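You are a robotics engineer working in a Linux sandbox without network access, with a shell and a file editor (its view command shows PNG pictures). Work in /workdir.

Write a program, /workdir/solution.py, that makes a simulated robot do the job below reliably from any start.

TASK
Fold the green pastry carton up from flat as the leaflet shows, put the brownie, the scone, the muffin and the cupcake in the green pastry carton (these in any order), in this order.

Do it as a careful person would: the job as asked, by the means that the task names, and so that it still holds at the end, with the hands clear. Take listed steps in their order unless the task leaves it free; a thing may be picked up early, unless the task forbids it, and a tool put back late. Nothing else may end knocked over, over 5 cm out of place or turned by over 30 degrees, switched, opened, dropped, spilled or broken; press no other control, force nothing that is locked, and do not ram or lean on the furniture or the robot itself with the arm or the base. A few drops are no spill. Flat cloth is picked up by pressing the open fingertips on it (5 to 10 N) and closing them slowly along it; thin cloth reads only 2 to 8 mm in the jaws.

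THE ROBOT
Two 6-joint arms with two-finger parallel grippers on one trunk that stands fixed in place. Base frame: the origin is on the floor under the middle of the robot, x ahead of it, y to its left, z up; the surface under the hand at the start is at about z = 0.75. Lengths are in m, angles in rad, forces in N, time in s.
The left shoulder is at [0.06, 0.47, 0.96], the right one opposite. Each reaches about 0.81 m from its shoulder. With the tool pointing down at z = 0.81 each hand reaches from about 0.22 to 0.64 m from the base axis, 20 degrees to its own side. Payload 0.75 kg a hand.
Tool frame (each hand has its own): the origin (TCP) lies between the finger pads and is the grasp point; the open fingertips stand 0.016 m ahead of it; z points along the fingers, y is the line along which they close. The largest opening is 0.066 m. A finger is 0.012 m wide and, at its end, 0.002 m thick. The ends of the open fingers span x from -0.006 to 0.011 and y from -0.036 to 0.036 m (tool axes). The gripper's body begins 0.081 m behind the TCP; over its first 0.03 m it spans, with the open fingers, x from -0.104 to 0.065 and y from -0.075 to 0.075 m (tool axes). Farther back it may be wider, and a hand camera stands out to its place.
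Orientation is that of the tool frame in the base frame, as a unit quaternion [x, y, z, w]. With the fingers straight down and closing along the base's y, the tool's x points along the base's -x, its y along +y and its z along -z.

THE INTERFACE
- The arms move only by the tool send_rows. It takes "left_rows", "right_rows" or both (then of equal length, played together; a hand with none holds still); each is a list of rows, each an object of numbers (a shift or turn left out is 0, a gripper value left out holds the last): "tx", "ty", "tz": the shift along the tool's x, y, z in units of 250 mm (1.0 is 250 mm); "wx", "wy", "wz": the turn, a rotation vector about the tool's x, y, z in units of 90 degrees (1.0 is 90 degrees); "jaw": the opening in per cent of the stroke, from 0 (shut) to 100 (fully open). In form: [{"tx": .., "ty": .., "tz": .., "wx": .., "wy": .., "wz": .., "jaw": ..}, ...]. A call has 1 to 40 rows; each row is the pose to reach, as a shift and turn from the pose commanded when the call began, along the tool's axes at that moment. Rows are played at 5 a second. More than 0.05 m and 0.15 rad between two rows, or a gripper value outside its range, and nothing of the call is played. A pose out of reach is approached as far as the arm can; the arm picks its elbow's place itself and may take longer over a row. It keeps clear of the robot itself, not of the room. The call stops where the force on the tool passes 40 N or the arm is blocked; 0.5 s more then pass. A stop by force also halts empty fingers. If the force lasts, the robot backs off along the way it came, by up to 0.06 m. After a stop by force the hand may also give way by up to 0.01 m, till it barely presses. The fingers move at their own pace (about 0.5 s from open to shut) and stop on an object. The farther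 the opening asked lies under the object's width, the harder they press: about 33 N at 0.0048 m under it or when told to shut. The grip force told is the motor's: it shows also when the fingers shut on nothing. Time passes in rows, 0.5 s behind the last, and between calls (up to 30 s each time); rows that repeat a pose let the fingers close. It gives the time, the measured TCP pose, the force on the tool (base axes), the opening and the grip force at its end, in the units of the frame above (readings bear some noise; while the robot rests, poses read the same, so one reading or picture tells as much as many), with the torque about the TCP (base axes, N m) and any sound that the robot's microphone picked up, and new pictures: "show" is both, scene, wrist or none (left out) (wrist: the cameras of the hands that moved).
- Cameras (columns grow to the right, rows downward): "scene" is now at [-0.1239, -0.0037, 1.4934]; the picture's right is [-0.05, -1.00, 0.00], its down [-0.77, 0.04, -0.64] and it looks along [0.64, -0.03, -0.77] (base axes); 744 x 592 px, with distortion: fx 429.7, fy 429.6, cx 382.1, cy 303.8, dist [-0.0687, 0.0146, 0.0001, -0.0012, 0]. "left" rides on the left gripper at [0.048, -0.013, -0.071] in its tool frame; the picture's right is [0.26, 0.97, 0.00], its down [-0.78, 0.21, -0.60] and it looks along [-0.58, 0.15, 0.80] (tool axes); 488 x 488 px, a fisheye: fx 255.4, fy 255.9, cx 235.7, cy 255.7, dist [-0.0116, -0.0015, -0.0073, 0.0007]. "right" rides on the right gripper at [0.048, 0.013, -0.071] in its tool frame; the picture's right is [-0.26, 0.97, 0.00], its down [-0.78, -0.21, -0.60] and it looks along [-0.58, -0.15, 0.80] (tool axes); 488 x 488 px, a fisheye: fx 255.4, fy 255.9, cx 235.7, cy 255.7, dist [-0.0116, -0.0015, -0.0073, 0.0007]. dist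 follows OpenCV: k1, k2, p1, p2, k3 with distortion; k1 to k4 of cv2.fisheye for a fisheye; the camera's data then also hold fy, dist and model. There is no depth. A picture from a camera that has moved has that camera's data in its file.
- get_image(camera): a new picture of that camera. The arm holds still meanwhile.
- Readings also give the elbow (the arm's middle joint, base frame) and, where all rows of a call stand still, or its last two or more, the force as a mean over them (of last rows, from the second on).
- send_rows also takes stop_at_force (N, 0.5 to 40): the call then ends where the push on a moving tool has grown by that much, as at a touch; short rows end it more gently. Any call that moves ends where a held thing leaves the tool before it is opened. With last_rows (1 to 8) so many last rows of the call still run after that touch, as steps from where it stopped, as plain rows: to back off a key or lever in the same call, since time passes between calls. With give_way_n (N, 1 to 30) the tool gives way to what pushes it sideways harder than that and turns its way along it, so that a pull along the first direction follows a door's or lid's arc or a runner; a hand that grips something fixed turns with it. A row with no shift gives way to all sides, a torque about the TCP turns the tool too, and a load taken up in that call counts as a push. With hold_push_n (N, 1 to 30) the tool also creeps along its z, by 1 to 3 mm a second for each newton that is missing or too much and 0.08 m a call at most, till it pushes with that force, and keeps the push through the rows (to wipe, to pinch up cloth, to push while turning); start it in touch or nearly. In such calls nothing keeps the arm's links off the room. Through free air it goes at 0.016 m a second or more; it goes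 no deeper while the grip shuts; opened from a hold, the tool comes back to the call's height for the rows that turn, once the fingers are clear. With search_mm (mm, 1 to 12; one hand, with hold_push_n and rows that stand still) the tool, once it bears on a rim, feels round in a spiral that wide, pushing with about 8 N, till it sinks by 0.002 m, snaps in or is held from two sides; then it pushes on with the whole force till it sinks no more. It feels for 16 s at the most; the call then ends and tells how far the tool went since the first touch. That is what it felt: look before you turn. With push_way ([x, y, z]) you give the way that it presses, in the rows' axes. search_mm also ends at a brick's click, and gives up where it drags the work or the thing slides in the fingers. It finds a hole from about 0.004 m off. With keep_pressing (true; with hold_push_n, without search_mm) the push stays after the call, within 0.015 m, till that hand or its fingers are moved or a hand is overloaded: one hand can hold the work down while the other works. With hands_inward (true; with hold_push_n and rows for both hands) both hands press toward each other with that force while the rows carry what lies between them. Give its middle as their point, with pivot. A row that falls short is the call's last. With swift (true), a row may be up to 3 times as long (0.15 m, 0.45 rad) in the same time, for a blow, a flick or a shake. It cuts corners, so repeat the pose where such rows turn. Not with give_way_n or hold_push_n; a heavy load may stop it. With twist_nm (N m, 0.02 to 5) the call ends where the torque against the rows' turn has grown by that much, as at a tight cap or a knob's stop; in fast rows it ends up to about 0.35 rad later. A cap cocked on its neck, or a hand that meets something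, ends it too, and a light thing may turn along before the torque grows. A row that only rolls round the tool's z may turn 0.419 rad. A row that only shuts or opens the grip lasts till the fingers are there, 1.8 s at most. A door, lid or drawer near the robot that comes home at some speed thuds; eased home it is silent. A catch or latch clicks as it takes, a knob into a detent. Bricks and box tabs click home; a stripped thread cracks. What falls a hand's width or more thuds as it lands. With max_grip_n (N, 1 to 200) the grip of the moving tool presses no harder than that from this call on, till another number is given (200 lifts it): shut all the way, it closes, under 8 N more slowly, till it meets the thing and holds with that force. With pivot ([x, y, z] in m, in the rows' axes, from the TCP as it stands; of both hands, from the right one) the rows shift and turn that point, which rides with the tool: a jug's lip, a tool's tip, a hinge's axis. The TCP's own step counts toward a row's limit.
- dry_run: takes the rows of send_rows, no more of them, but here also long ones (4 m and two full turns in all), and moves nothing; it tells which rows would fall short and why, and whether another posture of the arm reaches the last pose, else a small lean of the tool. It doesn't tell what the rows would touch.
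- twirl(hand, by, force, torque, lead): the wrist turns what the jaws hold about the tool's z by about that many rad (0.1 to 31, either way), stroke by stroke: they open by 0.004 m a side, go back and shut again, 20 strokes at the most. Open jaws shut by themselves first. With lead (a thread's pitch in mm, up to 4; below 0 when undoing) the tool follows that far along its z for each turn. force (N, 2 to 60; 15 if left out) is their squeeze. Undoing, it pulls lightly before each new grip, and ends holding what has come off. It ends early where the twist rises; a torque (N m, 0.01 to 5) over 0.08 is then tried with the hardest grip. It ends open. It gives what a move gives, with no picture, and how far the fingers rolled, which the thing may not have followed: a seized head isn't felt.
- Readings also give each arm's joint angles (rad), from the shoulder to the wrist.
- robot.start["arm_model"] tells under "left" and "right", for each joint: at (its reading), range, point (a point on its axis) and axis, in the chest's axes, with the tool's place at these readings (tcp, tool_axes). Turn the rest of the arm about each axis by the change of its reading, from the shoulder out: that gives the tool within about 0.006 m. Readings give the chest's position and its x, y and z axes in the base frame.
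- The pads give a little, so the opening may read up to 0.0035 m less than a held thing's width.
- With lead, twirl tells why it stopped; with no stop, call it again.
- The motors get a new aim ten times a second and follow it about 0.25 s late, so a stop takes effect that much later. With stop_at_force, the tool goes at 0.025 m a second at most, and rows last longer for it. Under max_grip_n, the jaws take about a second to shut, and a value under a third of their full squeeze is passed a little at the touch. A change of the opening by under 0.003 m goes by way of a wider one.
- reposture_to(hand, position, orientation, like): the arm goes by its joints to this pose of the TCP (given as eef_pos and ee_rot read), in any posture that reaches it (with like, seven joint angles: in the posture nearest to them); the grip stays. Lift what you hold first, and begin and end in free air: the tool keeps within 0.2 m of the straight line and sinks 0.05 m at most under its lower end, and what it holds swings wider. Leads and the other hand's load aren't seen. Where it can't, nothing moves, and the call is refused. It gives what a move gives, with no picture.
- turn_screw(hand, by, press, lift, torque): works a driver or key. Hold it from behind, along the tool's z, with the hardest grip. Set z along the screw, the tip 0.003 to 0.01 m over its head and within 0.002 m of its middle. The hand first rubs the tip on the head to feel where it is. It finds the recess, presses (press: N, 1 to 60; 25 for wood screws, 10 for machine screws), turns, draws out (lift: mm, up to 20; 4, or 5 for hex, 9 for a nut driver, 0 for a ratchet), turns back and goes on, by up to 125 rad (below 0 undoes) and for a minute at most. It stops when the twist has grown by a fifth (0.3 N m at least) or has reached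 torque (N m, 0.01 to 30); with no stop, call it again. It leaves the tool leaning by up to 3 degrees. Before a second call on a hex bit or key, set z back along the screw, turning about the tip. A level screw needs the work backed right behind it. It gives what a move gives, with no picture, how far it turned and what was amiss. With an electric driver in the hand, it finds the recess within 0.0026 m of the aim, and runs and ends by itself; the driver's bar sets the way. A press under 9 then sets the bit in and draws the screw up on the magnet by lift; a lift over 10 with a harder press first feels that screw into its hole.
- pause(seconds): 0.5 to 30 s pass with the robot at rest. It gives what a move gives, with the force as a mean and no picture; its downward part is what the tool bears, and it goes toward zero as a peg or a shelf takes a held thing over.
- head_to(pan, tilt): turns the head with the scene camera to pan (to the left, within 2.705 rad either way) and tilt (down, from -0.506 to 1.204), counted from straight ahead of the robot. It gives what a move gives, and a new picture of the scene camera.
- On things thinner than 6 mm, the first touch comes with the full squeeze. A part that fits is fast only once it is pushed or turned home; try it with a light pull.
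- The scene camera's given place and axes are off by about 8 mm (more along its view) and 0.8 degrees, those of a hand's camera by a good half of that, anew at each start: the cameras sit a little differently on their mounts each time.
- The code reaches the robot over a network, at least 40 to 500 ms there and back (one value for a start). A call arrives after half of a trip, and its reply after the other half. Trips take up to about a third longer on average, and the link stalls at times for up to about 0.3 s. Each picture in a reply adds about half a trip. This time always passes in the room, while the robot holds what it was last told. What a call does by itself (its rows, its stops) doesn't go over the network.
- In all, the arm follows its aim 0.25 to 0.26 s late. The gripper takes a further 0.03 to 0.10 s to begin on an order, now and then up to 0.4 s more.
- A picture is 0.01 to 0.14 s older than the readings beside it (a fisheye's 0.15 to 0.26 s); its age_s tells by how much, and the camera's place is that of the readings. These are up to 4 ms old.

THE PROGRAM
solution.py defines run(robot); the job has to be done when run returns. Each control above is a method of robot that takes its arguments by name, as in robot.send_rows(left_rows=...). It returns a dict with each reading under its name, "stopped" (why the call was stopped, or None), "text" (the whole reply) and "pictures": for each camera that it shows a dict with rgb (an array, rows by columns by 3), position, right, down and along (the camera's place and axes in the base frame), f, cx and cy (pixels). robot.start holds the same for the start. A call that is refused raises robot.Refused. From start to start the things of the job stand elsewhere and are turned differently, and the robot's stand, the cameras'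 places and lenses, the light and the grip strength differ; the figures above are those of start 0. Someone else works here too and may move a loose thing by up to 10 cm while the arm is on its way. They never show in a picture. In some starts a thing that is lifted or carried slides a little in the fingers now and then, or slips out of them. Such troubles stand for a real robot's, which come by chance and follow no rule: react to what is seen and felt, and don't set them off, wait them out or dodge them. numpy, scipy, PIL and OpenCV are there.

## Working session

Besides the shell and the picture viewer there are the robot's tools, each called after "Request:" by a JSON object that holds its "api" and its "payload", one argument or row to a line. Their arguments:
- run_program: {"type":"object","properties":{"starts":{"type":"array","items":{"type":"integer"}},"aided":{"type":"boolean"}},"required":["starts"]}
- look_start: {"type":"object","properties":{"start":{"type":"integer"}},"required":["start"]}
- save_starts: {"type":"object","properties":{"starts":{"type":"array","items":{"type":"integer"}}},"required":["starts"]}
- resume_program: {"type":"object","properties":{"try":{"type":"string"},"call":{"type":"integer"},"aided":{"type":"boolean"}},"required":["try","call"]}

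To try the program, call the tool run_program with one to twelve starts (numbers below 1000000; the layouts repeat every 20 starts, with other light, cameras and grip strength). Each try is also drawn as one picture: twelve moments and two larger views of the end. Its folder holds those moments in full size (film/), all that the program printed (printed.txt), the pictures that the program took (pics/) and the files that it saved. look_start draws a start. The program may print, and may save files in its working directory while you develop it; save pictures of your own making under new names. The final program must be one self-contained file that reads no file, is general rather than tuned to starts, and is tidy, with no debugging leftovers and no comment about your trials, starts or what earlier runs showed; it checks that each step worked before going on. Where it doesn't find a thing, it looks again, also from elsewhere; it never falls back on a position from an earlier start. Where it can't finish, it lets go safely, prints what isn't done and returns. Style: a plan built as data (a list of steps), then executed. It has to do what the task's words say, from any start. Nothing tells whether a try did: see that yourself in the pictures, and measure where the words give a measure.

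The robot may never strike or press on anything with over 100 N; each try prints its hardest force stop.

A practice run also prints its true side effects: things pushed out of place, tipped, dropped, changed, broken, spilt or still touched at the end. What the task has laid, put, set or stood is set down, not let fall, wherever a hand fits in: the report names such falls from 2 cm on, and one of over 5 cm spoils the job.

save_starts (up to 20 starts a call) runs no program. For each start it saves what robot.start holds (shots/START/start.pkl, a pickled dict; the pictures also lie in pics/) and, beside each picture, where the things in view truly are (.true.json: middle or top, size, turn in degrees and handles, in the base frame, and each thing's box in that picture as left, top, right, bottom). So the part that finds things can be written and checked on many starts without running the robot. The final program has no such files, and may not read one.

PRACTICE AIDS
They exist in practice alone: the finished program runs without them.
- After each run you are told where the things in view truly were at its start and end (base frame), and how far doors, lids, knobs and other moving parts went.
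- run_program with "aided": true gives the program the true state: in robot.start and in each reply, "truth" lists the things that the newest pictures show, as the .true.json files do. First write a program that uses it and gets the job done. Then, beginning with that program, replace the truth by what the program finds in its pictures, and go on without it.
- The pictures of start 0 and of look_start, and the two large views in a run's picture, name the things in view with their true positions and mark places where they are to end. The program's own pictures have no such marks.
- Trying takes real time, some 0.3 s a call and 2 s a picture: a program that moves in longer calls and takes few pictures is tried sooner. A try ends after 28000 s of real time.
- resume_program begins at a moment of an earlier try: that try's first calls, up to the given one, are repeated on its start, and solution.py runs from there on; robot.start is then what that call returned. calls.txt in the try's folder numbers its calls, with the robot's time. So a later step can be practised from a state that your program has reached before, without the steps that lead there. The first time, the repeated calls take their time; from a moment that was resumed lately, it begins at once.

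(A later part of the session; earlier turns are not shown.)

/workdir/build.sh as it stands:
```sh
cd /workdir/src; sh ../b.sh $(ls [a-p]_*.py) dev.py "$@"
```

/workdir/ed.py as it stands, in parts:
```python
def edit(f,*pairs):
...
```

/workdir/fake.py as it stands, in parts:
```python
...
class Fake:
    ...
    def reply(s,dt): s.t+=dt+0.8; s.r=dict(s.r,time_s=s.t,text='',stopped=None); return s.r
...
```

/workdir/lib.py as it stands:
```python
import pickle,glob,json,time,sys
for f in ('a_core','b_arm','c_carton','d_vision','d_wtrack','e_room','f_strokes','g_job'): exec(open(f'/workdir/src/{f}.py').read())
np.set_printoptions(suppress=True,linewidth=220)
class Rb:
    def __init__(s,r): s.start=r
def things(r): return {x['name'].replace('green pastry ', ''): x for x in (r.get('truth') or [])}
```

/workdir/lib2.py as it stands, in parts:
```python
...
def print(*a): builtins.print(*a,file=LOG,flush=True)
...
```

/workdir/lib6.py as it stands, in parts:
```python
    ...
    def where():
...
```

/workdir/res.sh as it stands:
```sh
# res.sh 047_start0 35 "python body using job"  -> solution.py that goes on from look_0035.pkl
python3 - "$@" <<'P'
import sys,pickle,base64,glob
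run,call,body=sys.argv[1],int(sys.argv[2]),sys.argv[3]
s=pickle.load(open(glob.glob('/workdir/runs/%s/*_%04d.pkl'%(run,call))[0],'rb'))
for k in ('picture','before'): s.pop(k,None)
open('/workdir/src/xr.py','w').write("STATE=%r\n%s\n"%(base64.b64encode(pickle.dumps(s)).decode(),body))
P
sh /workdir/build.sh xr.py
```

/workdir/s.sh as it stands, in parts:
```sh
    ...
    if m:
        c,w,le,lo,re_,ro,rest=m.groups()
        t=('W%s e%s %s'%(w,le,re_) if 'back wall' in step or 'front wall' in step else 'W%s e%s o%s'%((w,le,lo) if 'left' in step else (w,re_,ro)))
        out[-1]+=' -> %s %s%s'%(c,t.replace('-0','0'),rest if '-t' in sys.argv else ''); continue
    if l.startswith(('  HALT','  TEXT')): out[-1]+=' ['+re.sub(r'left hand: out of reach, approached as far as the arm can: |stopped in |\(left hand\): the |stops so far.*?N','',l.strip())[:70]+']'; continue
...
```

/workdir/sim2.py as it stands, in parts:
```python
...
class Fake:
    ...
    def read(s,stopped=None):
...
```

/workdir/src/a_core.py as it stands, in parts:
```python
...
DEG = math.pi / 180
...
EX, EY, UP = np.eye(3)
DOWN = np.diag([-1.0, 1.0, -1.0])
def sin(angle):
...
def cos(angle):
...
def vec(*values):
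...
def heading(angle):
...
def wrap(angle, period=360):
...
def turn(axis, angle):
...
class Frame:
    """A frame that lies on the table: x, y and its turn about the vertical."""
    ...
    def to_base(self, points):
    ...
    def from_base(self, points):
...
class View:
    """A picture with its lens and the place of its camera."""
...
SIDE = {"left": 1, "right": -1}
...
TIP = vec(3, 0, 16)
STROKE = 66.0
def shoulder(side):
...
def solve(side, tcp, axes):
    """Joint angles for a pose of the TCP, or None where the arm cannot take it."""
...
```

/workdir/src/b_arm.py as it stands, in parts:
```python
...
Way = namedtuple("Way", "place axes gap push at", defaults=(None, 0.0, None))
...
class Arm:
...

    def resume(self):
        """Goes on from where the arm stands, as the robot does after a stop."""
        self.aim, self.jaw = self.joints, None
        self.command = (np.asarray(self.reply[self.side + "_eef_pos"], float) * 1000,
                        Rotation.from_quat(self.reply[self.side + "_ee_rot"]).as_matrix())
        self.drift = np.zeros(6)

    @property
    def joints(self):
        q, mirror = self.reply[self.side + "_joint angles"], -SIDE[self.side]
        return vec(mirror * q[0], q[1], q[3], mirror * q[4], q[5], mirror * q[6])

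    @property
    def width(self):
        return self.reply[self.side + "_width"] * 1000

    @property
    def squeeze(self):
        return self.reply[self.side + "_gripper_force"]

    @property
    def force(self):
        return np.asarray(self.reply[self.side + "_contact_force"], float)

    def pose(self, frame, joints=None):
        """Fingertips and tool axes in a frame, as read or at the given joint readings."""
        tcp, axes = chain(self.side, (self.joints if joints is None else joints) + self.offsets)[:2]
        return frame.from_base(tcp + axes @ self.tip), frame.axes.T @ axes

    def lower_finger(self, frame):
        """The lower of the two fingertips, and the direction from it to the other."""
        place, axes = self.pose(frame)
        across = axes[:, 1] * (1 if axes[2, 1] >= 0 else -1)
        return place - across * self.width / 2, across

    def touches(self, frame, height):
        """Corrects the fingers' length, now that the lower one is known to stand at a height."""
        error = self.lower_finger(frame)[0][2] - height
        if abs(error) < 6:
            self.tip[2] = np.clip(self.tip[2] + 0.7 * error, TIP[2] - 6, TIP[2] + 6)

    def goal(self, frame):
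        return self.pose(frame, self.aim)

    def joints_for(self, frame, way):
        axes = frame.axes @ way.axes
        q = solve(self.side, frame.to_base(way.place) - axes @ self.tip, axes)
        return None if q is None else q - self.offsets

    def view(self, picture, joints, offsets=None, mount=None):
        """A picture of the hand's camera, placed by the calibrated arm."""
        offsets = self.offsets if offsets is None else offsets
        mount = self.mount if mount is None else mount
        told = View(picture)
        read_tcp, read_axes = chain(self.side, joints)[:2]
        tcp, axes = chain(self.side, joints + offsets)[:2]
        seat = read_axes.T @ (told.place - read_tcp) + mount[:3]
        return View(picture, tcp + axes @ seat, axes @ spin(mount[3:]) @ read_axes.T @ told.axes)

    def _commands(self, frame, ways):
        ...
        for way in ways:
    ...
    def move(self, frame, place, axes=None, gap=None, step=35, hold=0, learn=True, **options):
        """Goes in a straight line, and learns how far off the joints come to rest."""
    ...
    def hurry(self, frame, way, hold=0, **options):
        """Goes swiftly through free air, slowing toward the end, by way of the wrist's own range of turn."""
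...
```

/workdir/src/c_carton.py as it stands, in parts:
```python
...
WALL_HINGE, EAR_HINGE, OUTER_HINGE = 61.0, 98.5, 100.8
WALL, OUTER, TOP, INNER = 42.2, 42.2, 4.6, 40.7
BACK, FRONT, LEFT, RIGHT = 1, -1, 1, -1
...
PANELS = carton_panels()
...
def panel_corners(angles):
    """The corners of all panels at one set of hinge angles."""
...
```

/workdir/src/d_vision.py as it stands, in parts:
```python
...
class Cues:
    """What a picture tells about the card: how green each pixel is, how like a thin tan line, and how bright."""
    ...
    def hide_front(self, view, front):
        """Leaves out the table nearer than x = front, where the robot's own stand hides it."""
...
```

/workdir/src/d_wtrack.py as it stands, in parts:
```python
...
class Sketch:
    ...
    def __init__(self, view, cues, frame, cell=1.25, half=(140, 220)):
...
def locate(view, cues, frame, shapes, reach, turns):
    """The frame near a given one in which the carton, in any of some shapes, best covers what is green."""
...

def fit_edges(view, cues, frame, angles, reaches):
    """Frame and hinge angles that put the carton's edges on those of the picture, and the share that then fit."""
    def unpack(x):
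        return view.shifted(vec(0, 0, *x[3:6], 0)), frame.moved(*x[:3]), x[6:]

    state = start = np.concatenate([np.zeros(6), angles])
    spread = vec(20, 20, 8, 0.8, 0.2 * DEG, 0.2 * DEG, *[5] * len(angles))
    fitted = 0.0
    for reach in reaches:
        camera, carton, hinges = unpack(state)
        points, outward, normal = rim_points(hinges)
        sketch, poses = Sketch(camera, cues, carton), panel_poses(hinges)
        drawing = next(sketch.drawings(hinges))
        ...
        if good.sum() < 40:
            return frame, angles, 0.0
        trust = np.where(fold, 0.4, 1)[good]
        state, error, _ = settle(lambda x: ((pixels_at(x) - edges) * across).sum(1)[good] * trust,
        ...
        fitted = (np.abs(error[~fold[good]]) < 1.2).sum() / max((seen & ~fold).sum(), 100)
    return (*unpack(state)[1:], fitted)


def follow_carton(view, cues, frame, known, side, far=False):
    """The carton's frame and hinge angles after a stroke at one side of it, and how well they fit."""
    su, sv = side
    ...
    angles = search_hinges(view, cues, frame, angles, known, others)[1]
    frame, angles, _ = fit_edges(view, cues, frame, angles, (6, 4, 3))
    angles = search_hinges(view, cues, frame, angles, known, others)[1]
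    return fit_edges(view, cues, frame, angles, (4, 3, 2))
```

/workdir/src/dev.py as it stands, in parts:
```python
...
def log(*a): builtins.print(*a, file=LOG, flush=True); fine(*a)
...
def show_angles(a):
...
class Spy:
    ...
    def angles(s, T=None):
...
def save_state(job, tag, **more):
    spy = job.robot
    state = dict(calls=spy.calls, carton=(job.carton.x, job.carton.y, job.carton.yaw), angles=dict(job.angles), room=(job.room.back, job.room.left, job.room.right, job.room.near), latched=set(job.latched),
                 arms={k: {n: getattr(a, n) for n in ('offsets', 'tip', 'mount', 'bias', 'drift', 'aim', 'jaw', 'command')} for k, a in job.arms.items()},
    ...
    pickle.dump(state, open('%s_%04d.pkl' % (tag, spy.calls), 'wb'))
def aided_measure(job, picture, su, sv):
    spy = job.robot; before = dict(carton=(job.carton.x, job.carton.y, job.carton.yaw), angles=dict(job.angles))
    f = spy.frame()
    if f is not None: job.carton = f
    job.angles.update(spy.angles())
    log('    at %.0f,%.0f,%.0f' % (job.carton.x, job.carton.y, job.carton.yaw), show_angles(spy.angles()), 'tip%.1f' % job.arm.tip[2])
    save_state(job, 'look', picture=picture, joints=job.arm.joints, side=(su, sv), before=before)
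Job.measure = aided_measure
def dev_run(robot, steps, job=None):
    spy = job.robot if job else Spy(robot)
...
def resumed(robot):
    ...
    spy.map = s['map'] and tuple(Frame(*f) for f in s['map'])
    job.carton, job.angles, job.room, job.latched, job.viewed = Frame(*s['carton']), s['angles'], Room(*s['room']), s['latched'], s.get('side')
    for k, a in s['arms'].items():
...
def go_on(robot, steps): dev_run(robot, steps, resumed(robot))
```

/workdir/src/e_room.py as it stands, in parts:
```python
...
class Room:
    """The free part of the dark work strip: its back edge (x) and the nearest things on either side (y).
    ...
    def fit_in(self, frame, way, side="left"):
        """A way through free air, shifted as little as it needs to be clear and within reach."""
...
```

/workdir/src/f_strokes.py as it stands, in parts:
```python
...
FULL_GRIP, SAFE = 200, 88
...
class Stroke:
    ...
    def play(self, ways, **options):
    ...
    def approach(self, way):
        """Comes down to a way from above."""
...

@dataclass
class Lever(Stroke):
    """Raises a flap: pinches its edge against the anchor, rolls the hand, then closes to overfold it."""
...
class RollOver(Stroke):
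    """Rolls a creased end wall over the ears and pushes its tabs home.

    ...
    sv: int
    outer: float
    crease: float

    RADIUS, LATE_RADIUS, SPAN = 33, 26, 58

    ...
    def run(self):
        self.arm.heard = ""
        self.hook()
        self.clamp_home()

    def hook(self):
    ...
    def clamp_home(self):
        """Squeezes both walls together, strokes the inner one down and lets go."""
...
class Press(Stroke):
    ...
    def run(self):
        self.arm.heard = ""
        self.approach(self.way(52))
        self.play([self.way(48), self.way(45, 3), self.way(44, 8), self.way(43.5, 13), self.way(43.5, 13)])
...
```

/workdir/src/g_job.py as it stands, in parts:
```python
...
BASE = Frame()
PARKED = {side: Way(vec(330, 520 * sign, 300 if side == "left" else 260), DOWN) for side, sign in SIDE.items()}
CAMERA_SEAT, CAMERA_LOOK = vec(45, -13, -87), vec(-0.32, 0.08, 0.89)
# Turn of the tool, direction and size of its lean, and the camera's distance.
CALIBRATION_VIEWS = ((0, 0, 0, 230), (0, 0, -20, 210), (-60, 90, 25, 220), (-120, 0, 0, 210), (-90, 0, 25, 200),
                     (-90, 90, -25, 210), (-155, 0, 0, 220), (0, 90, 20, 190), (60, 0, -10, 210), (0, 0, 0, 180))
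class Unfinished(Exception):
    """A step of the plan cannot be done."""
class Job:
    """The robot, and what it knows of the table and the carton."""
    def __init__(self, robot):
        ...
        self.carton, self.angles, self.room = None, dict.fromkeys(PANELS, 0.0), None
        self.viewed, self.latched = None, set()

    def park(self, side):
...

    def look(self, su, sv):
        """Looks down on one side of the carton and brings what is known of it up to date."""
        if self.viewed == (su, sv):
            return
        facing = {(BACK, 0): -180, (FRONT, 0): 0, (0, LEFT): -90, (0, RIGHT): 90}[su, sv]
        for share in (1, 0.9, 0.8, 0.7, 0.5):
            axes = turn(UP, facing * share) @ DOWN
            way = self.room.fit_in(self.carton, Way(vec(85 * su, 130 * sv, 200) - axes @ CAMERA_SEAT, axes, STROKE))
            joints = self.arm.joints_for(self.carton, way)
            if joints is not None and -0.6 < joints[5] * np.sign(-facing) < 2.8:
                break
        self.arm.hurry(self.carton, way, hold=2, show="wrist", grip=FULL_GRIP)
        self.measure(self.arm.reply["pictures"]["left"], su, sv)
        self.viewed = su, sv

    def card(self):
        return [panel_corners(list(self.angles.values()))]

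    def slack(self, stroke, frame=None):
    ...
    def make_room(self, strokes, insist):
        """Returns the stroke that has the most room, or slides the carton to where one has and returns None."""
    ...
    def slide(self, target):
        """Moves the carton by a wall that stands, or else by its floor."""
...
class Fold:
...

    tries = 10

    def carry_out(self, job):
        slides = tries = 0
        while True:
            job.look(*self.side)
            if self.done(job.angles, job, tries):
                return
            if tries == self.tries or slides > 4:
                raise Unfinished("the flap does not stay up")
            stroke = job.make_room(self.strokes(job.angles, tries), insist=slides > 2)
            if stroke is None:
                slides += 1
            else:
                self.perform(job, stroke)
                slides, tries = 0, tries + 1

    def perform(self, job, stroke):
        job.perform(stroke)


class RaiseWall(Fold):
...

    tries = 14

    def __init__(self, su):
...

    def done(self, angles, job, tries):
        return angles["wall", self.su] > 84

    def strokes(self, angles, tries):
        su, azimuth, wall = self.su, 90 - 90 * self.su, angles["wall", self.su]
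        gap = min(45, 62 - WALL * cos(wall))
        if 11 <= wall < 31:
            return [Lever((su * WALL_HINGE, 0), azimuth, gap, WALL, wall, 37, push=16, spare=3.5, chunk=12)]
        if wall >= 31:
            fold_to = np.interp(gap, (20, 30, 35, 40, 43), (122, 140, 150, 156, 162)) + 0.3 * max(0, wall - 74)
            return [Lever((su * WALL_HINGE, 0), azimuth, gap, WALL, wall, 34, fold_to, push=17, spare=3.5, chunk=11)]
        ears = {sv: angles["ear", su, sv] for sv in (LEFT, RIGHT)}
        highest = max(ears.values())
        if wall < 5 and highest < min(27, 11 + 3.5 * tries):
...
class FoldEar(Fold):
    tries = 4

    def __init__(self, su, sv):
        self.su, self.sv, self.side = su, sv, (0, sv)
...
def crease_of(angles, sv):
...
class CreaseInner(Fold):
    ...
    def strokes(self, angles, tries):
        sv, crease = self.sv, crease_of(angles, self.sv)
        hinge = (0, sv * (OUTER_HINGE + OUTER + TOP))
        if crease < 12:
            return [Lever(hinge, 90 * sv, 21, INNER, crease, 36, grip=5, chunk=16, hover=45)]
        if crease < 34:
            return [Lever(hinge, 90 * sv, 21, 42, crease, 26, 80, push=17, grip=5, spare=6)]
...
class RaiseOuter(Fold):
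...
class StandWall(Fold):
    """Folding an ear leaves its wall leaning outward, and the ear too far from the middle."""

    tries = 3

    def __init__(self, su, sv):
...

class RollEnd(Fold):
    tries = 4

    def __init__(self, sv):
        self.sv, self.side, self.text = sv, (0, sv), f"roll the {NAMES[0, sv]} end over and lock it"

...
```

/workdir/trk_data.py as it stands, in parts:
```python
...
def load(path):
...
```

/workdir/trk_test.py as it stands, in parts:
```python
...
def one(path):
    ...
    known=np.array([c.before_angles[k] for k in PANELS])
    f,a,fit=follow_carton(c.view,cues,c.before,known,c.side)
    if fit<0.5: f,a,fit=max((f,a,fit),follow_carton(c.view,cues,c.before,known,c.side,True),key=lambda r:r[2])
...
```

View /workdir/v/a.png

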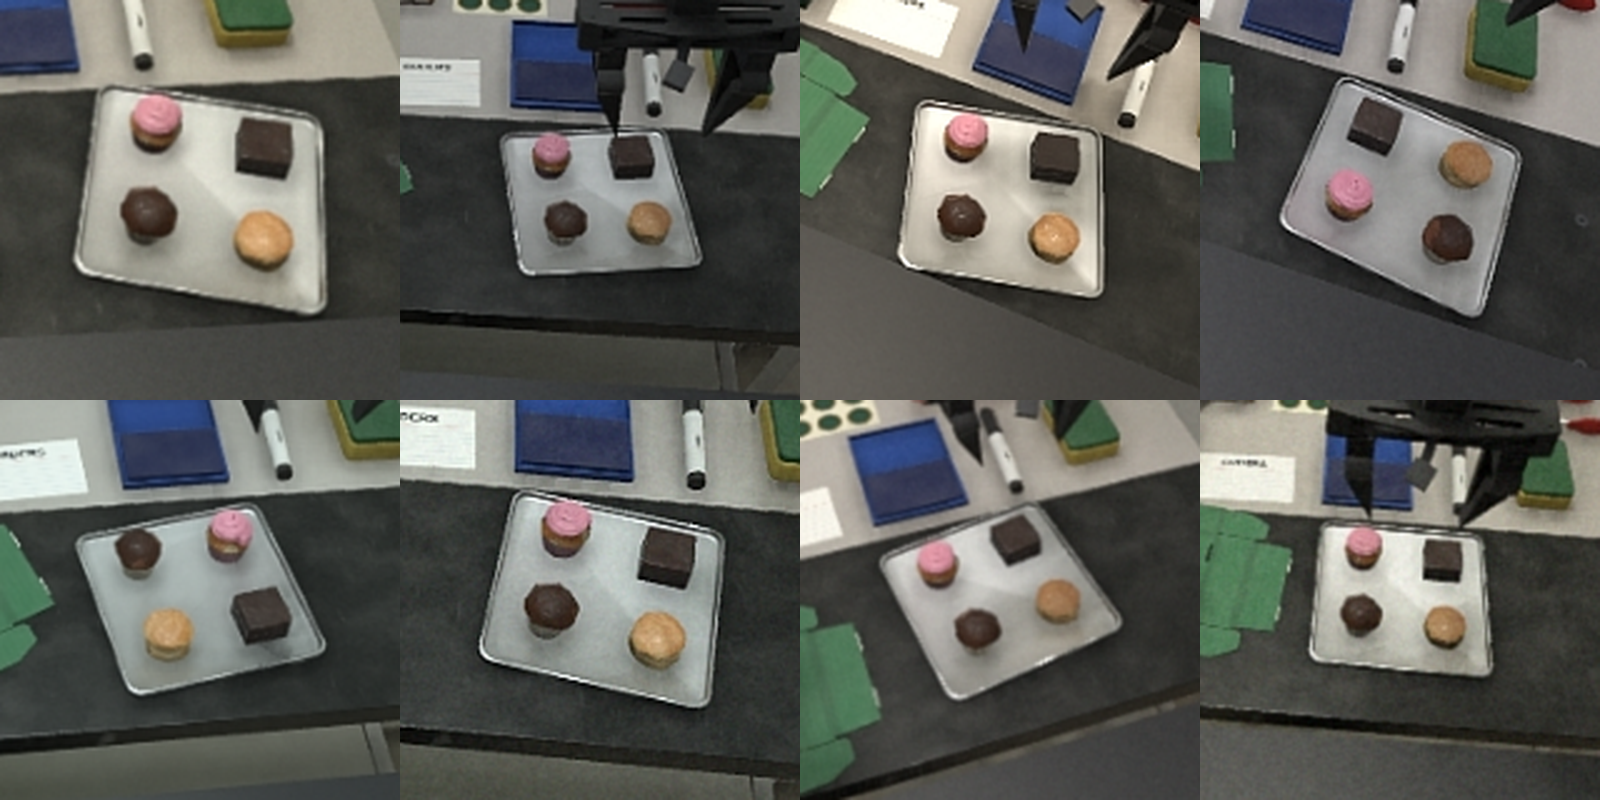

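```bash
cd /workdir; cat > t6.py <<'P'
exec(open('lib.py').read())
import itertools
H=dict(brownie=(26,6,14),scone=(32,8,17),muffin=(45,15,29),cupcake=(51,16,30))
def hullp(gap):
    half=gap/2
    pts=[(a*(5+0.3*h),b*(half+2+0.42*h),-h) for h in range(0,71,5) for a in (1,0,-1) for b in (1,-1)]
    for xs,ys,zs in (((-22,18),range(-75,76,25),(-97,)),((40,51,62),range(-35,36,14),(-71,)),((-107,-80,-50),(-25,0,25),(-95,))):
        pts+=[(x,y,z) for x in xs for y in ys for z in zs]
    return np.array(pts,float)
def grasp(name,yaw,tilt):
    ax=turn(UP,yaw)@turn(EY,-tilt)@DOWN; h,tip,zc=H[name]
    return UP*zc+ax[:,2]*(zc-tip)/cos(tilt),ax
def reach(side,p,ax):
    m=min(600-np.linalg.norm(p+UP*z-ax[:,2]*216-shoulder(side)) for z in (0,55))
    if m>0 and solve(side,p-ax@TIP,ax) is None: return -50
    return m
def place_slack(name,slot,others,yaw,tilt):
    p,ax=grasp(name,yaw,tilt); P=p+vec(*slot,1.5)+hullp(52)@ax.T
    d=np.maximum(np.abs(P[:,0])-61,np.abs(P[:,1])-98); wall=np.maximum(np.abs(d)-np.where(np.abs(P[:,0])-61>np.abs(P[:,1])-98,1,4),P[:,2]-43)
    s=wall.min()
    for (o,h) in others: s=min(s,np.maximum(np.linalg.norm(P[:,:2]-o,axis=1)-23,P[:,2]-h-1.5).min())
    return s
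SL={'2x2':[(-24,-46),(29,-46),(-24,30),(29,30)],'2x2b':[(-24,-42),(29,-42),(-24,42),(29,42)],'zig':[(-13,-67),(13,-23),(-13,22),(13,67)]}
for s in range(20):
    t=json.load(open('shots/%d/pics/000_scene.true.json'%s)); t=t if isinstance(t,list) else t['things']; T={x['name']:x for x in t}
    if 'steel platter' not in T or any(n not in T for n in H): print(s,'hidden'); continue
    pl=T['steel platter']; px,py=np.array(pl['centre'][:2])*1e3; pyaw=wrap(pl['yaw'],90); right=py+95*(cos(pyaw)+abs(sin(pyaw)))-4
    E=441 if px<350 else 495 if px<400 else 546
    out=[]
    for key,cyaw in (('2x2',0),('2x2',15),('2x2',-15),('2x2b',0),('zig',0)):
        slots=SL[key]; F=Frame(max(E-270+68+101*abs(sin(cyaw)),265),right+10+101*cos(cyaw)+61*abs(sin(cyaw)),cyaw)
        M={}
        for name in H:
            c=np.array([*np.array(T[name]['centre'][:2])*1e3,754]); 
            for k,slot in enumerate(slots):
                best=(-99,)
                for side in SIDE:
                    for tilt in (0,8,16,24,30):
                        yaws=[y for y in range(-150,151,15)] if name!='brownie' else [pyaw+90*i for i in (-2,-1,0,1,2)]
                        pk=max(reach(side,c+grasp(name,y,tilt)[0],grasp(name,y,tilt)[1]) for y in yaws)
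                        if pk<best[0]: continue
                        for y in (range(-120,121,10) if name!='brownie' else (-100,-90,-80,-10,0,10,80,90,100)):
                            p,ax=grasp(name,y,tilt); r=reach(side,F.to_base(p+vec(*slot,1.5)),F.axes@ax)
                            if r<best[0]: continue
                            sl=place_slack(name,slot,[(np.array(o),40) for o in slots if o!=slot],y,tilt)
                            v=min(pk,r,sl+3,10)-0.01*tilt
                            if v>best[0]: best=(v,side[0],tilt,y)
                M[name,k]=best
        b=max(itertools.permutations(range(4)),key=lambda pm:sorted(M[n,k][0] for n,k in zip(H,pm)))
        out.append('%s/%d %3.0f %s'%(key,cyaw,min(M[n,k][0] for n,k in zip(H,b)),''.join('%s%d'%M[n,k][1:3] if len(M[n,k])>1 else '?' for n,k in zip(H,b))))
    print(s,'%.0f,%.0f'%(px,py),' | '.join(out),flush=True)
P
time OMP_NUM_THREADS=1 python3 t6.py
```

```text
0 331,-242 2x2/0  10 r0r0r0r0 | 2x2/15  10 r0r0r0r0 | 2x2/-15  10 r0r0r0r0 | 2x2b/0  10 r0r0r0r0 | zig/0   7 r0r24r0r16
1 434,-145 2x2/0   8 r0r0l24r24 | 2x2/15   8 r0r24l24r24 | 2x2/-15   3 r24r0l24r24 | 2x2b/0   8 r0r8l24r30 | zig/0   7 r0r24l24r16
2 318,-153 2x2/0  10 r16r8r0r0 | 2x2/15  10 r8r24r0r0 | 2x2/-15   8 r0r0l8l24 | 2x2b/0  10 r0r0l8r16 | zig/0   7 r0r24r0r16
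3 329,-27 2x2/0  10 l16l8l0l0 | 2x2/15  10 l16l8l0l0 | 2x2/-15  10 l16l8l0l0 | 2x2b/0  10 l16l8l0l0 | zig/0   7 l24l24l0l16
4 332,-125 2x2/0   8 r0r0l8l16 | 2x2/15   8 r0r0l8l16 | 2x2/-15   8 r0r0l8l16 | 2x2b/0  10 r0r0l8l16 | zig/0   7 r0r24r0l16
5 386,-200 2x2/0  10 r0r0r0r0 | 2x2/15  10 r0r8r0r0 | 2x2/-15  10 r8r8r0r0 | 2x2b/0  10 r0r0r0r8 | zig/0   7 r0r24r0r16
6 333,-121 2x2/0   8 r0r0l8l16 | 2x2/15   8 r0r24l8l16 | 2x2/-15   8 r0r0l8l16 | 2x2b/0  10 r0r0l8l16 | zig/0   7 r0r24r0l16
7 386,-109 2x2/0   8 r0r24l8l24 | 2x2/15   7 r24l24l8r8 | 2x2/-15   5 r8l24l8l24 | 2x2b/0  10 r0r8l8l24 | zig/0   7 r0r24l24r16
8 413,-109 2x2/0   8 r0r24l16l24 | 2x2/15   4 r24r8l16l24 | 2x2/-15   3 r24r16l16l24 | 2x2b/0   9 r0r24l16l24 | zig/0   7 r0r24l24r16
9 336,-242 2x2/0  10 r0r0r0r0 | 2x2/15  10 r0r0r0r0 | 2x2/-15  10 r0r0r0r0 | 2x2b/0  10 r0r0r0r0 | zig/0   7 r0r24r0r16
10 429,-179 2x2/0  10 r8r16r0r0 | 2x2/15   9 r16r24r0r8 | 2x2/-15   8 r0r0l30r24 | 2x2b/0  10 r0r0r16r24 | zig/0   7 r0r24r0r16
11 337,-60 2x2/0   8 l24l16l0l8 | 2x2/15   8 l24l16l0l8 | 2x2/-15   8 l24l16l0l8 | 2x2b/0   8 r16l16l0l8 | zig/0   7 r0l24l0l16
12 383,-189 2x2/0  10 r0r8r0r0 | 2x2/15  10 r0r16r0r0 | 2x2/-15   8 r16r0r0r16 | 2x2b/0  10 r0r8r0r0 | zig/0   7 r0r24r0r16
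13 329,-143 2x2/0   9 r16r24r0r0 | 2x2/15  10 r16r24r0r0 | 2x2/-15   8 r0r0l30l8 | 2x2b/0  10 r0r0r24l8 | zig/0   7 r0r24r0l16
14 420,-201 2x2/0  10 r0r8r0r0 | 2x2/15  10 r8r16r0r0 | 2x2/-15   8 r0r24r16r0 | 2x2b/0  10 r0r0r8r16 | zig/0   7 r0r24r0r16
15 424,-137 2x2/0   8 r0r24l24l30 | 2x2/15   7 r8r24l24l30 | 2x2/-15   4 r16r8l24l30 | 2x2b/0   8 r0r16l24l30 | zig/0   7 r0r24l24r16
16 hidden
17 386,-95 2x2/0   8 r0l24l8r8 | 2x2/15   7 r24l24l8r8 | 2x2/-15   5 r8l24l8l16 | 2x2b/0  10 r0r8l8l16 | zig/0   7 r0l24l24l16
18 413,-127 2x2/0   8 r0r24l16l30 | 2x2/15   7 r8r24l16l30 | 2x2/-15   6 r0r16l16l30 | 2x2b/0   8 r0r8l16l30 | zig/0   7 r0r24l24r16
19 388,-207 2x2/0  10 r0r0r0r0 | 2x2/15  10 r0r8r0r0 | 2x2/-15  10 r0r0r0r0 | 2x2b/0  10 r0r0r0r0 | zig/0   7 r0r24r0r16
real	1m39.908s
user	1m38.730s
sys	0m0.172s
```

```bash
cd /workdir; cp -r src old/src_1910; python3 - <<'P'
from ed import edit
edit('d_wtrack.py',
('''def fit_edges(view, cues, frame, angles, reaches):
    """Frame and hinge angles that put the carton's edges on those of the picture, and the share that then fit."""
''','''Fit = namedtuple("Fit", "carton angles view share")


def fit_edges(view, cues, frame, angles, reaches, height=0.8, lean=0.2, hinge=5):
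    """Puts the carton's edges on those of the picture, and tells the share of them that then fit.

    The last three numbers are how far the camera's height, its lean and the hinges may be off."""
'''),
("spread = vec(20, 20, 8, 0.8, 0.2 * DEG, 0.2 * DEG, *[5] * len(angles))","spread = vec(20, 20, 8, height, lean * DEG, lean * DEG, *[hinge] * len(angles))"),
("            return frame, angles, 0.0\n","            return Fit(frame, angles, view, 0.0)\n"),
("    return (*unpack(state)[1:], fitted)\n","    camera, carton, hinges = unpack(state)\n    return Fit(carton, hinges, camera, fitted)\n"),
("    frame, angles, _ = fit_edges(view, cues, frame, angles, (6, 4, 3))\n","    frame, angles = fit_edges(view, cues, frame, angles, (6, 4, 3))[:2]\n"),
)
open('src/d_wtrack.py','a').write('''

def find_finished(view, cues, frame, angles, reach=140, turn_by=45, **doubts):
    """The frame of a carton whose shape is known."""
    frame = locate(view, cues, frame, [angles], reach, range(-turn_by, turn_by + 1, 3))
    frame = locate(view, cues, frame, [angles], 15, np.arange(-3, 3.1, 1.5))
    return fit_edges(view, cues, frame, angles, (10, 8, 6, 4, 3, 2), hinge=1.5, **doubts)
''')
edit('g_job.py',
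("        self.viewed, self.latched = None, set()\n","        self.viewed, self.clicks = None, {LEFT: 0, RIGHT: 0}\n"),
('''    def look(self, su, sv):
        """Looks down on one side of the carton and brings what is known of it up to date."""
        if self.viewed == (su, sv):
            return
        facing = {(BACK, 0): -180, (FRONT, 0): 0, (0, LEFT): -90, (0, RIGHT): 90}[su, sv]
        for share in (1, 0.9, 0.8, 0.7, 0.5):
            axes = turn(UP, facing * share) @ DOWN
            way = self.room.fit_in(self.carton, Way(vec(85 * su, 130 * sv, 200) - axes @ CAMERA_SEAT, axes, STROKE))
            joints = self.arm.joints_for(self.carton, way)
            if joints is not None and -0.6 < joints[5] * np.sign(-facing) < 2.8:
                break
        self.arm.hurry(self.carton, way, hold=2, show="wrist", grip=FULL_GRIP)
        self.measure(self.arm.reply["pictures"]["left"], su, sv)
        self.viewed = su, sv

    def card(self):
        return [panel_corners(list(self.angles.values()))]
''','''    @property
    def shape(self):
        return vec(*self.angles.values())

    def hand_view(self, arm):
        """The picture that came with an arm's last move."""
        picture = arm.reply["pictures"][arm.side]
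        view = arm.view(picture, arm.joints)
        return view, Cues(picture, arm.side).hide_front(view, STAND_EDGE + self.room.near)

    def scene_view(self):
        """A picture of the whole table, with the arms out of the way."""
        for side in ("right", "left"):
            self.park(side)
        picture = self.robot.head_to(pan=0.0, tilt=0.8)["pictures"]["scene"]
        return View(picture), Cues(picture)

    def glance(self, su, sv, height):
        """Looks down on one side of the carton, and fits the carton to the picture."""
        facing = {(BACK, 0): -180, (FRONT, 0): 0, (0, LEFT): -90, (0, RIGHT): 90}[su, sv]
        for share in (1, 0.9, 0.8, 0.7, 0.5):
            axes = turn(UP, facing * share) @ DOWN
            way = self.room.fit_in(self.carton, Way(vec(85 * su, 130 * sv, height) - axes @ CAMERA_SEAT, axes, STROKE))
            joints = self.arm.joints_for(self.carton, way)
            if joints is not None and -0.6 < joints[5] * np.sign(-facing) < 2.8:
                break
        self.arm.hurry(self.carton, way, hold=2, show="wrist", grip=FULL_GRIP)
        sight = (*self.hand_view(self.arm), self.carton, self.shape, (su, sv))
        fit = follow_carton(*sight)
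        return fit if fit.share > 0.55 else max(fit, follow_carton(*sight, far=True), key=lambda one: one.share)

    def look(self, su, sv):
        """Brings what is known of the carton up to date. Where it isn't seen well, looks again from elsewhere."""
        if self.viewed == (su, sv):
            return
        for height, enough, from_head in ((200, 0.5, False), (240, 0.45, False), (200, 0.42, True), (220, 0.3, False)):
            if from_head:
                self.carton = locate(*self.scene_view(), self.carton, [self.shape], 200, range(-60, 61, 3))
            fit = self.glance(su, sv, height)
            if fit.share > enough:
                moved = np.linalg.norm(fit.carton.origin - self.carton.origin)
                self.carton, self.angles, self.viewed = fit.carton, dict(zip(PANELS, fit.angles)), (su, sv)
                if moved < 45:
                    return
        if self.viewed != (su, sv):
            raise Unfinished("the carton is not to be seen")

    def card(self):
        return [panel_corners(self.shape)]
'''),
("CAMERA_SEAT, CAMERA_LOOK =","STAND_EDGE = 186\nCAMERA_SEAT, CAMERA_LOOK ="),
('''    tries = 10

    def carry_out(self, job):
        slides = tries = 0
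        while True:
            job.look(*self.side)
            if self.done(job.angles, job, tries):
                return
            if tries == self.tries or slides > 4:
                raise Unfinished("the flap does not stay up")
            stroke = job.make_room(self.strokes(job.angles, tries), insist=slides > 2)
            if stroke is None:
                slides += 1
            else:
                self.perform(job, stroke)
                slides, tries = 0, tries + 1

    def perform(self, job, stroke):
        job.perform(stroke)
''','''    most = 10

    def carry_out(self, job):
        slides, self.history = 0, []
        while True:
            job.look(*self.side)
            if self.done(job, len(self.history)):
                return
            if len(self.history) == self.most or slides > 4:
                raise Unfinished("the flap does not stay up")
            stroke = job.make_room(self.strokes(job.angles, len(self.history)), insist=slides > 2)
            if stroke is None:
                slides += 1
            else:
                self.history.append(job.angles)
                self.perform(job, stroke)
                slides = 0

    def perform(self, job, stroke):
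        job.perform(stroke)

    def stalls(self, value, measure):
        """How many of the last strokes in a row have gained next to nothing."""
        count = 0
        for before in reversed(self.history):
            if value > measure(before) + 2.5:
                break
            count += 1
        return count
'''),
('''    tries = 14
''','''    most = 16
'''),
('''    def done(self, angles, job, tries):
        return angles["wall", self.su] > 84
''','''    def done(self, job, tries):
        return job.angles["wall", self.su] > (84 if tries < 12 else 76)
'''),
('''        gap = min(45, 62 - WALL * cos(wall))
''','''        if 8 < wall < 20:
            wall = max(5, wall - 5 * (self.stalls(wall, lambda angles: angles["wall", su]) % 3))
        gap = min(45, 62 - WALL * cos(wall))
'''),
("    tries = 4\n\n    def __init__(self, su, sv):","    most = 4\n\n    def __init__(self, su, sv):"),
('''    def done(self, angles, job, tries):
        return angles["ear", self.su, self.sv] >''','''    def done(self, job, tries):
        return job.angles["ear", self.su, self.sv] >'''),
('''    def done(self, angles, job, tries):
        return crease_of(angles, self.sv) > (78''','''    def done(self, job, tries):
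        return crease_of(job.angles, self.sv) > (78'''),
('''        hinge = (0, sv * (OUTER_HINGE + OUTER + TOP))
''','''        hinge = (0, sv * (OUTER_HINGE + OUTER + TOP))
        if crease < 18 and self.stalls(crease, lambda angles: crease_of(angles, sv)) % 2:
            crease = max(0, crease - 7)
'''),
('''    def done(self, angles, job, tries):
        return angles["outer", self.sv] >''','''    def done(self, job, tries):
        return job.angles["outer", self.sv] >'''),
("    tries = 3\n","    most = 3\n"),
('''    def done(self, angles, job, tries):
        return angles["wall", self.su] > (85''','''    def done(self, job, tries):
        return job.angles["wall", self.su] > (85'''),
('''class RollEnd(Fold):
    tries = 4
''','''class RollEnd(Fold):
    """The end is locked once both of its tabs have clicked."""

    most = 7
'''),
('''    def done(self, angles, job, tries):
        return self.sv in job.latched and crease_of(angles, self.sv) > 165

    def strokes(self, angles, tries):
        if crease_of(angles, self.sv) > 165:
            return [Press(self.sv)]
        return [RollOver(self.sv, angles["outer", self.sv], crease_of(angles, self.sv))]

    def perform(self, job, stroke):
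        job.perform(stroke)
        if "click" in job.arm.heard:
            job.latched.add(self.sv)
''','''    def closed(self, angles):
        return crease_of(angles, self.sv) > 150 and angles["outer", self.sv] > 78

    def done(self, job, tries):
        if not self.closed(job.angles):
            job.clicks[self.sv] = 0
            if tries:
                for step in (RaiseOuter(self.sv), StandWall(BACK, self.sv), StandWall(FRONT, self.sv)):
                    step.carry_out(job)
            return False
        return job.clicks[self.sv] >= 2 or sum(map(self.closed, self.history)) >= 4

    def strokes(self, angles, tries):
        if not self.closed(angles):
            return [RollOver(self.sv, angles["outer", self.sv], crease_of(angles, self.sv))]
        return [Squeeze(self.sv) if sum(map(self.closed, self.history)) % 2 else Press(self.sv)]

    def perform(self, job, stroke):
        job.arm.heard = ""
        job.perform(stroke)
        job.clicks[self.sv] += job.arm.heard.count("click")
'''),
)
edit('f_strokes.py',
('''    outer: float
    crease: float

    RADIUS''','''    outer: float = 90
    crease: float = 180

    RADIUS'''),
('''        self.arm.heard = ""
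        self.hook()
        self.clamp_home()
''','''        self.hook()
        self.clamp_home()
'''),
('''@dataclass
class Press(Stroke):''','''class Squeeze(RollOver):
    """Clamps an end that is already rolled over, to bring its tabs over their slots."""

    def envelope(self):
        return [self.way((-26, up), 14) for up in (18, SAFE)]

    def hook(self):
        self.approach(self.way((-26, 52), 14))
        self.play([self.way((-26, up), 14) for up in (42, 32, 23, 18)] + [self.way((-18, 18), 5)])


@dataclass
class Press(Stroke):'''),
('''        self.arm.heard = ""
        self.approach(self.way(52))''','''        self.approach(self.way(52))'''),
)
edit('dev.py',
("latched=set(job.latched)","clicks=dict(job.clicks)"),
('''def aided_measure(job, picture, su, sv):
    spy = job.robot; before = dict(carton=(job.carton.x, job.carton.y, job.carton.yaw), angles=dict(job.angles))
    f = spy.frame()
    if f is not None: job.carton = f
    job.angles.update(spy.angles())
    log('    at %.0f,%.0f,%.0f' % (job.carton.x, job.carton.y, job.carton.yaw), show_angles(spy.angles()), 'tip%.1f' % job.arm.tip[2])
    save_state(job, 'look', picture=picture, joints=job.arm.joints, side=(su, sv), before=before)
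Job.measure = aided_measure
''','''_glance = Job.glance
def glance(job, su, sv, height):
    spy = job.robot; before = dict(carton=(job.carton.x, job.carton.y, job.carton.yaw), angles=dict(job.angles))
    fit = _glance(job, su, sv, height)
    f, true, seen = spy.frame(), spy.angles(), dict(zip(PANELS, fit.angles))
    note = 'fit%.2f' % fit.share
    if f is not None:
        d = fit.carton.from_base(f.origin)
        if np.abs(d).max() > 2: note += ' OFF%.0f,%.0f' % (d[0], d[1])
    for k, a in true.items():
        if k[0] in ('wall', 'outer') and abs(a - seen[k]) > 4 or k[0] == 'ear' and abs(a - seen[k]) > 8 and a < 85: note += ' %s%s=%.0f' % (k[0][0].upper(), ''.join('%+d' % i for i in k[1:]), a)
        if k[0] == 'inner' and ('top', k[1]) in true and abs(crease_of(true, k[1]) - crease_of(seen, k[1])) > 11: note += ' C%+d=%.0f' % (k[1], crease_of(true, k[1]))
    log('    at %.0f,%.0f,%.0f' % (fit.carton.x, fit.carton.y, fit.carton.yaw), show_angles(seen), note)
    old = job.carton, job.angles; job.carton, job.angles = fit.carton, seen
    save_state(job, 'look', picture=job.arm.reply['pictures']['left'], joints=job.arm.joints, side=(su, sv), before=before, **(dict(true_carton=(f.x, f.y, f.yaw), true_angles={**seen, **true}) if f else {}))
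    job.carton, job.angles = old
    return fit
Job.glance = glance
'''),
("job.latched, job.viewed = Frame(*s['carton']), s['angles'], Room(*s['room']), s['latched'], s.get('side')","job.clicks, job.viewed = Frame(*s['carton']), s['angles'], Room(*s['room']), s.get('clicks', {1: 2, -1: 2}), s.get('side')"),
)
P
grep -h -o "heard: [^']*" runs/05[0-9]*/log.txt | sort | uniq -c; ls runs/059_start0/*.pkl | tail -3; tail -8 runs/059_start0/log.txt; sed -i 's/f,a,fit=follow_carton(c.view,cues,c.before,known,c.side)/f,a,_,fit=follow_carton(c.view,cues,c.before,known,c.side)/; s/if fit<0.5: f,a,fit=max((f,a,fit),\(.*\)r\[2\])/if fit<0.5: f,a,_,fit=max((f,a,0,fit),\1r[3])/' trk_test.py; sed -i "s/c,w,le,lo,re_,ro,rest=m.groups()/c,w,le,lo,re_,ro,rest=m.groups(); rest=re.sub(r' fit0.[6-9].','',rest)/; s/rest if '-t' in sys.argv else ''/rest/" s.sh
```

```text
      3 heard: click, click
runs/059_start0/look_0443.pkl
runs/059_start0/look_0444.pkl
runs/059_start0/look_0461.pkl
  TEXT #441 ['heard: click, click']
    at 322,114,-1 W 86/86 L e90/90 o89/89/90 R e86/87 o?/?/32 tip16.1
== roll the right end over and lock it #443 t1111 real 394
    at 322,114,-1 W 86/86 L e?/90 o?/89/90 R e86/87 o59/42/32 tip16.1
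 #444 t1115 RollOver slack 42
  TEXT #459 ['heard: click, click']
    at 324,117,-1 W 89/89 L e?/90 o?/89/90 R e90/90 o89/88/91 tip16.1
end #461 t1145 real 456
```

```bash
cd /workdir; cat > /tmp/body.py <<'P'
def snap(job, side, tag, **more):
    arm = job.arms[side]
    save_state(job, tag, picture=arm.reply['pictures'][side], joints=arm.joints, hand=side, **more)
class Explore:
    text = 'explore'
    def carry_out(self, job):
        job.viewed = None
        job.look(0, RIGHT)
        room = job.room
        job.slide(Frame(max(room.back - 195, 275), room.right + 113, 0))
        job.look(0, RIGHT)
        view, cues = job.scene_view()
        save_state(job, 'scene', picture=view.picture)
        T = dict(job.robot.fresh)
        arm = job.arms['right']
        for yaw, azimuth, lean, distance in CALIBRATION_VIEWS:
            axes = turn(np.cross(heading(-azimuth), UP), lean) @ turn(UP, -yaw) @ DOWN
            place = vec(0, -40, 20) - axes @ ((CAMERA_LOOK / np.linalg.norm(CAMERA_LOOK) * distance + CAMERA_SEAT) * (1, -1, 1))
            way = job.room.fit_in(job.carton, Way(vec(*place[:2], max(place[2], 104)), axes, STROKE), 'right')
            try: arm.hurry(job.carton, way, hold=2, show='wrist')
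            except Halt: continue
            snap(job, 'right', 'cal')
        for name, yaw, tilt in (('cupcake', 0, 0), ('muffin', 60, 24), ('scone', 30, 0), ('brownie', 75, 16), ('brownie', -15, 0), ('cupcake', 90, 24)):
            axes = turn(UP, yaw) @ turn(EY, -tilt) @ DOWN
            try: arm.hurry(BASE, Way(vec(*np.array(T[name]['centre'][:2]) * 1e3, 85), axes, STROKE), hold=2, show='wrist')
            except Halt: continue
            snap(job, 'right', 'hover')
def run(robot): go_on(robot, [Explore()])
P
sh res.sh 059_start0 461 "$(cat /tmp/body.py)"
```

```text
(no output)
```

Request:
{"api": "resume_program", "payload": {
  "try": "059_start0",
  "call": 461,
  "aided": true
}}

```text
start 0: the program ran to its end; ended at 1215 s after 25 calls; force stops 0; side effects: none; picture: runs/060_start0/film.png
truly, at the start (base frame, m): green pastry carton middle [0.287, 0.125, 0.751], turned -83.0 degrees; brownie middle [0.363, -0.296, 0.767], turned -105.0 degrees; green pastry carton inside top [0.291, 0.126, 0.752], turned -83.0 degrees; scone middle [0.276, -0.274, 0.77], turned -95.0 degrees; muffin middle [0.299, -0.187, 0.776], turned -90.0 degrees; cupcake middle [0.386, -0.209, 0.78], turned -100.0 degrees; sponge middle [0.53, -0.32, 0.766]; green pastry carton right outer wall middle [0.303, 0.004, 0.751], turned to 0.0 degrees (shut 90.0, open 0.0); green pastry carton right wall top middle [0.306, -0.019, 0.751], turned to 0.0 degrees (shut 90.0, open 0.0); green pastry carton right inner wall middle [0.308, -0.041, 0.751], turned to 0.0 degrees (shut 90.0, open 0.0); green pastry carton right front ear middle [0.223, -0.008, 0.751], turned to 0.0 degrees (shut 90.0, open 0.0); green pastry carton right back ear middle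 [0.383, 0.012, 0.751], turned to 0.0 degrees (shut 90.0, open 0.0); green pastry carton front wall middle [0.206, 0.115, 0.751], turned to 0.0 degrees (shut 90.0, open 0.0); green pastry carton back wall middle [0.369, 0.136, 0.751], turned to 0.0 degrees (shut 90.0, open 0.0); marker pen middle [0.53, -0.22, 0.759], turned -2.0 degrees; steel platter middle [0.331, -0.242, 0.755], turned -105.0 degrees
truly, at the end (base frame, m): green pastry carton middle [0.26, -0.018, 0.751], turned -91.0 degrees; brownie middle [0.363, -0.296, 0.767], turned -105.0 degrees; green pastry carton inside top [0.264, -0.018, 0.752], turned -91.0 degrees; scone middle [0.276, -0.274, 0.77], turned -95.0 degrees; muffin middle [0.299, -0.187, 0.776], turned -90.0 degrees; cupcake middle [0.386, -0.209, 0.78], turned -100.0 degrees; steel platter middle [0.331, -0.242, 0.755], turned -105.0 degrees; green pastry carton right wall top middle [0.258, -0.117, 0.793], turned to 88.0 degrees (shut 90.0, open 0.0); marker pen middle [0.53, -0.22, 0.759], turned -2.0 degrees; green pastry carton right outer wall middle [0.258, -0.119, 0.772], turned to 89.3 degrees (shut 90.0, open 0.0); green pastry carton right inner wall middle [0.258, -0.114, 0.773], turned to 91.1 degrees (shut 90.0, open 0.0); ink pad middle [0.499, -0.105, 0.757], turned -90.0 degrees; sponge middle [0.53, -0.32, 0.766]; green pastry carton back wall middle [0.322, -0.02, 0.772], turned to 89.0 degrees (shut 90.0, open 0.0); ink pad lid middle [0.571, -0.105, 0.752], turned to 180.0 degrees (shut 0.0, open 180.0); pastry carton leaflet middle [0.335, 0.653, 0.883], turned -88.0 degrees
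truly, parts that move: green pastry carton right outer wall turns from 90 (shut) to 0 (open) degrees: 0 at the start, 0 to 122.9 on the way, 89.3 at the end; green pastry carton right wall top turns from 90 (shut) to 0 (open) degrees: 0 at the start, 0 to 88 on the way, 88 at the end; green pastry carton right inner wall turns from 90 (shut) to 0 (open) degrees: 0 at the start, 0 to 92.7 on the way, 91.1 at the end; green pastry carton right front ear turns from 90 (shut) to 0 (open) degrees: 0 at the start, 0 to 160.6 on the way, 89.5 at the end; green pastry carton right back ear turns from 90 (shut) to 0 (open) degrees: 0 at the start, 0 to 89.5 on the way, 89.5 at the end; green pastry carton front wall turns from 90 (shut) to 0 (open) degrees: 0 at the start, 0 to 91.8 on the way, 89 at the end; green pastry carton back wall turns from 90 (shut) to 0 (open) degrees: 0 at the start, 0 to 91.7 on the way, 89 at the end; green pastry carton left front ear turns from 90 (shut) to 0 (open) degrees: 75.5 at the start, 75.3 to 149.1 on the way, 89.5 at the end
```

```bash
cd /workdir; cat runs/060_start0/log.txt; ls runs/060_start0/*.pkl | xargs -n1 basename | tr '\n' ' '
```

```text
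== explore #461 t1145 real 0
    at 324,116,-1 W 89/89 L e90/90 o90/94/84 R e90/90 o88/88/82 fit0.98
 #462 t1147 Carry(275,-13,0 1) slack 52
    at 274,-13,-1 W 90/89 L e90/90 o90/98/80 R e90/90 o89/93/84 fit0.76
end #486 t1215 real 117
cal_0471.pkl cal_0472.pkl cal_0473.pkl cal_0474.pkl cal_0475.pkl cal_0476.pkl cal_0477.pkl cal_0478.pkl cal_0479.pkl cal_0480.pkl hover_0481.pkl hover_0482.pkl hover_0483.pkl hover_0484.pkl hover_0485.pkl hover_0486.pkl look_0462.pkl look_0467.pkl scene_0470.pkl 
```

```bash
cd /workdir; python3 - <<'P'
import pickle,glob,numpy as np
from PIL import Image
fs=sorted(glob.glob('runs/060_start0/cal_*.pkl'))[:9:2]+sorted(glob.glob('runs/060_start0/hover_*.pkl'))
W=Image.new('RGB',(488*4,488*3))
for i,f in enumerate(fs): W.paste(Image.fromarray(pickle.load(open(f,'rb'))['picture']['rgb']),(i%4*488,i//4*488))
W.paste(Image.fromarray(pickle.load(open('runs/060_start0/scene_0470.pkl','rb'))['picture']['rgb']).crop((240,150,640,550)).resize((488,488)),(3*488,2*488))
W.resize((1600,1200),Image.LANCZOS).save('v/a.png')
P
```

```text
(no output)
```

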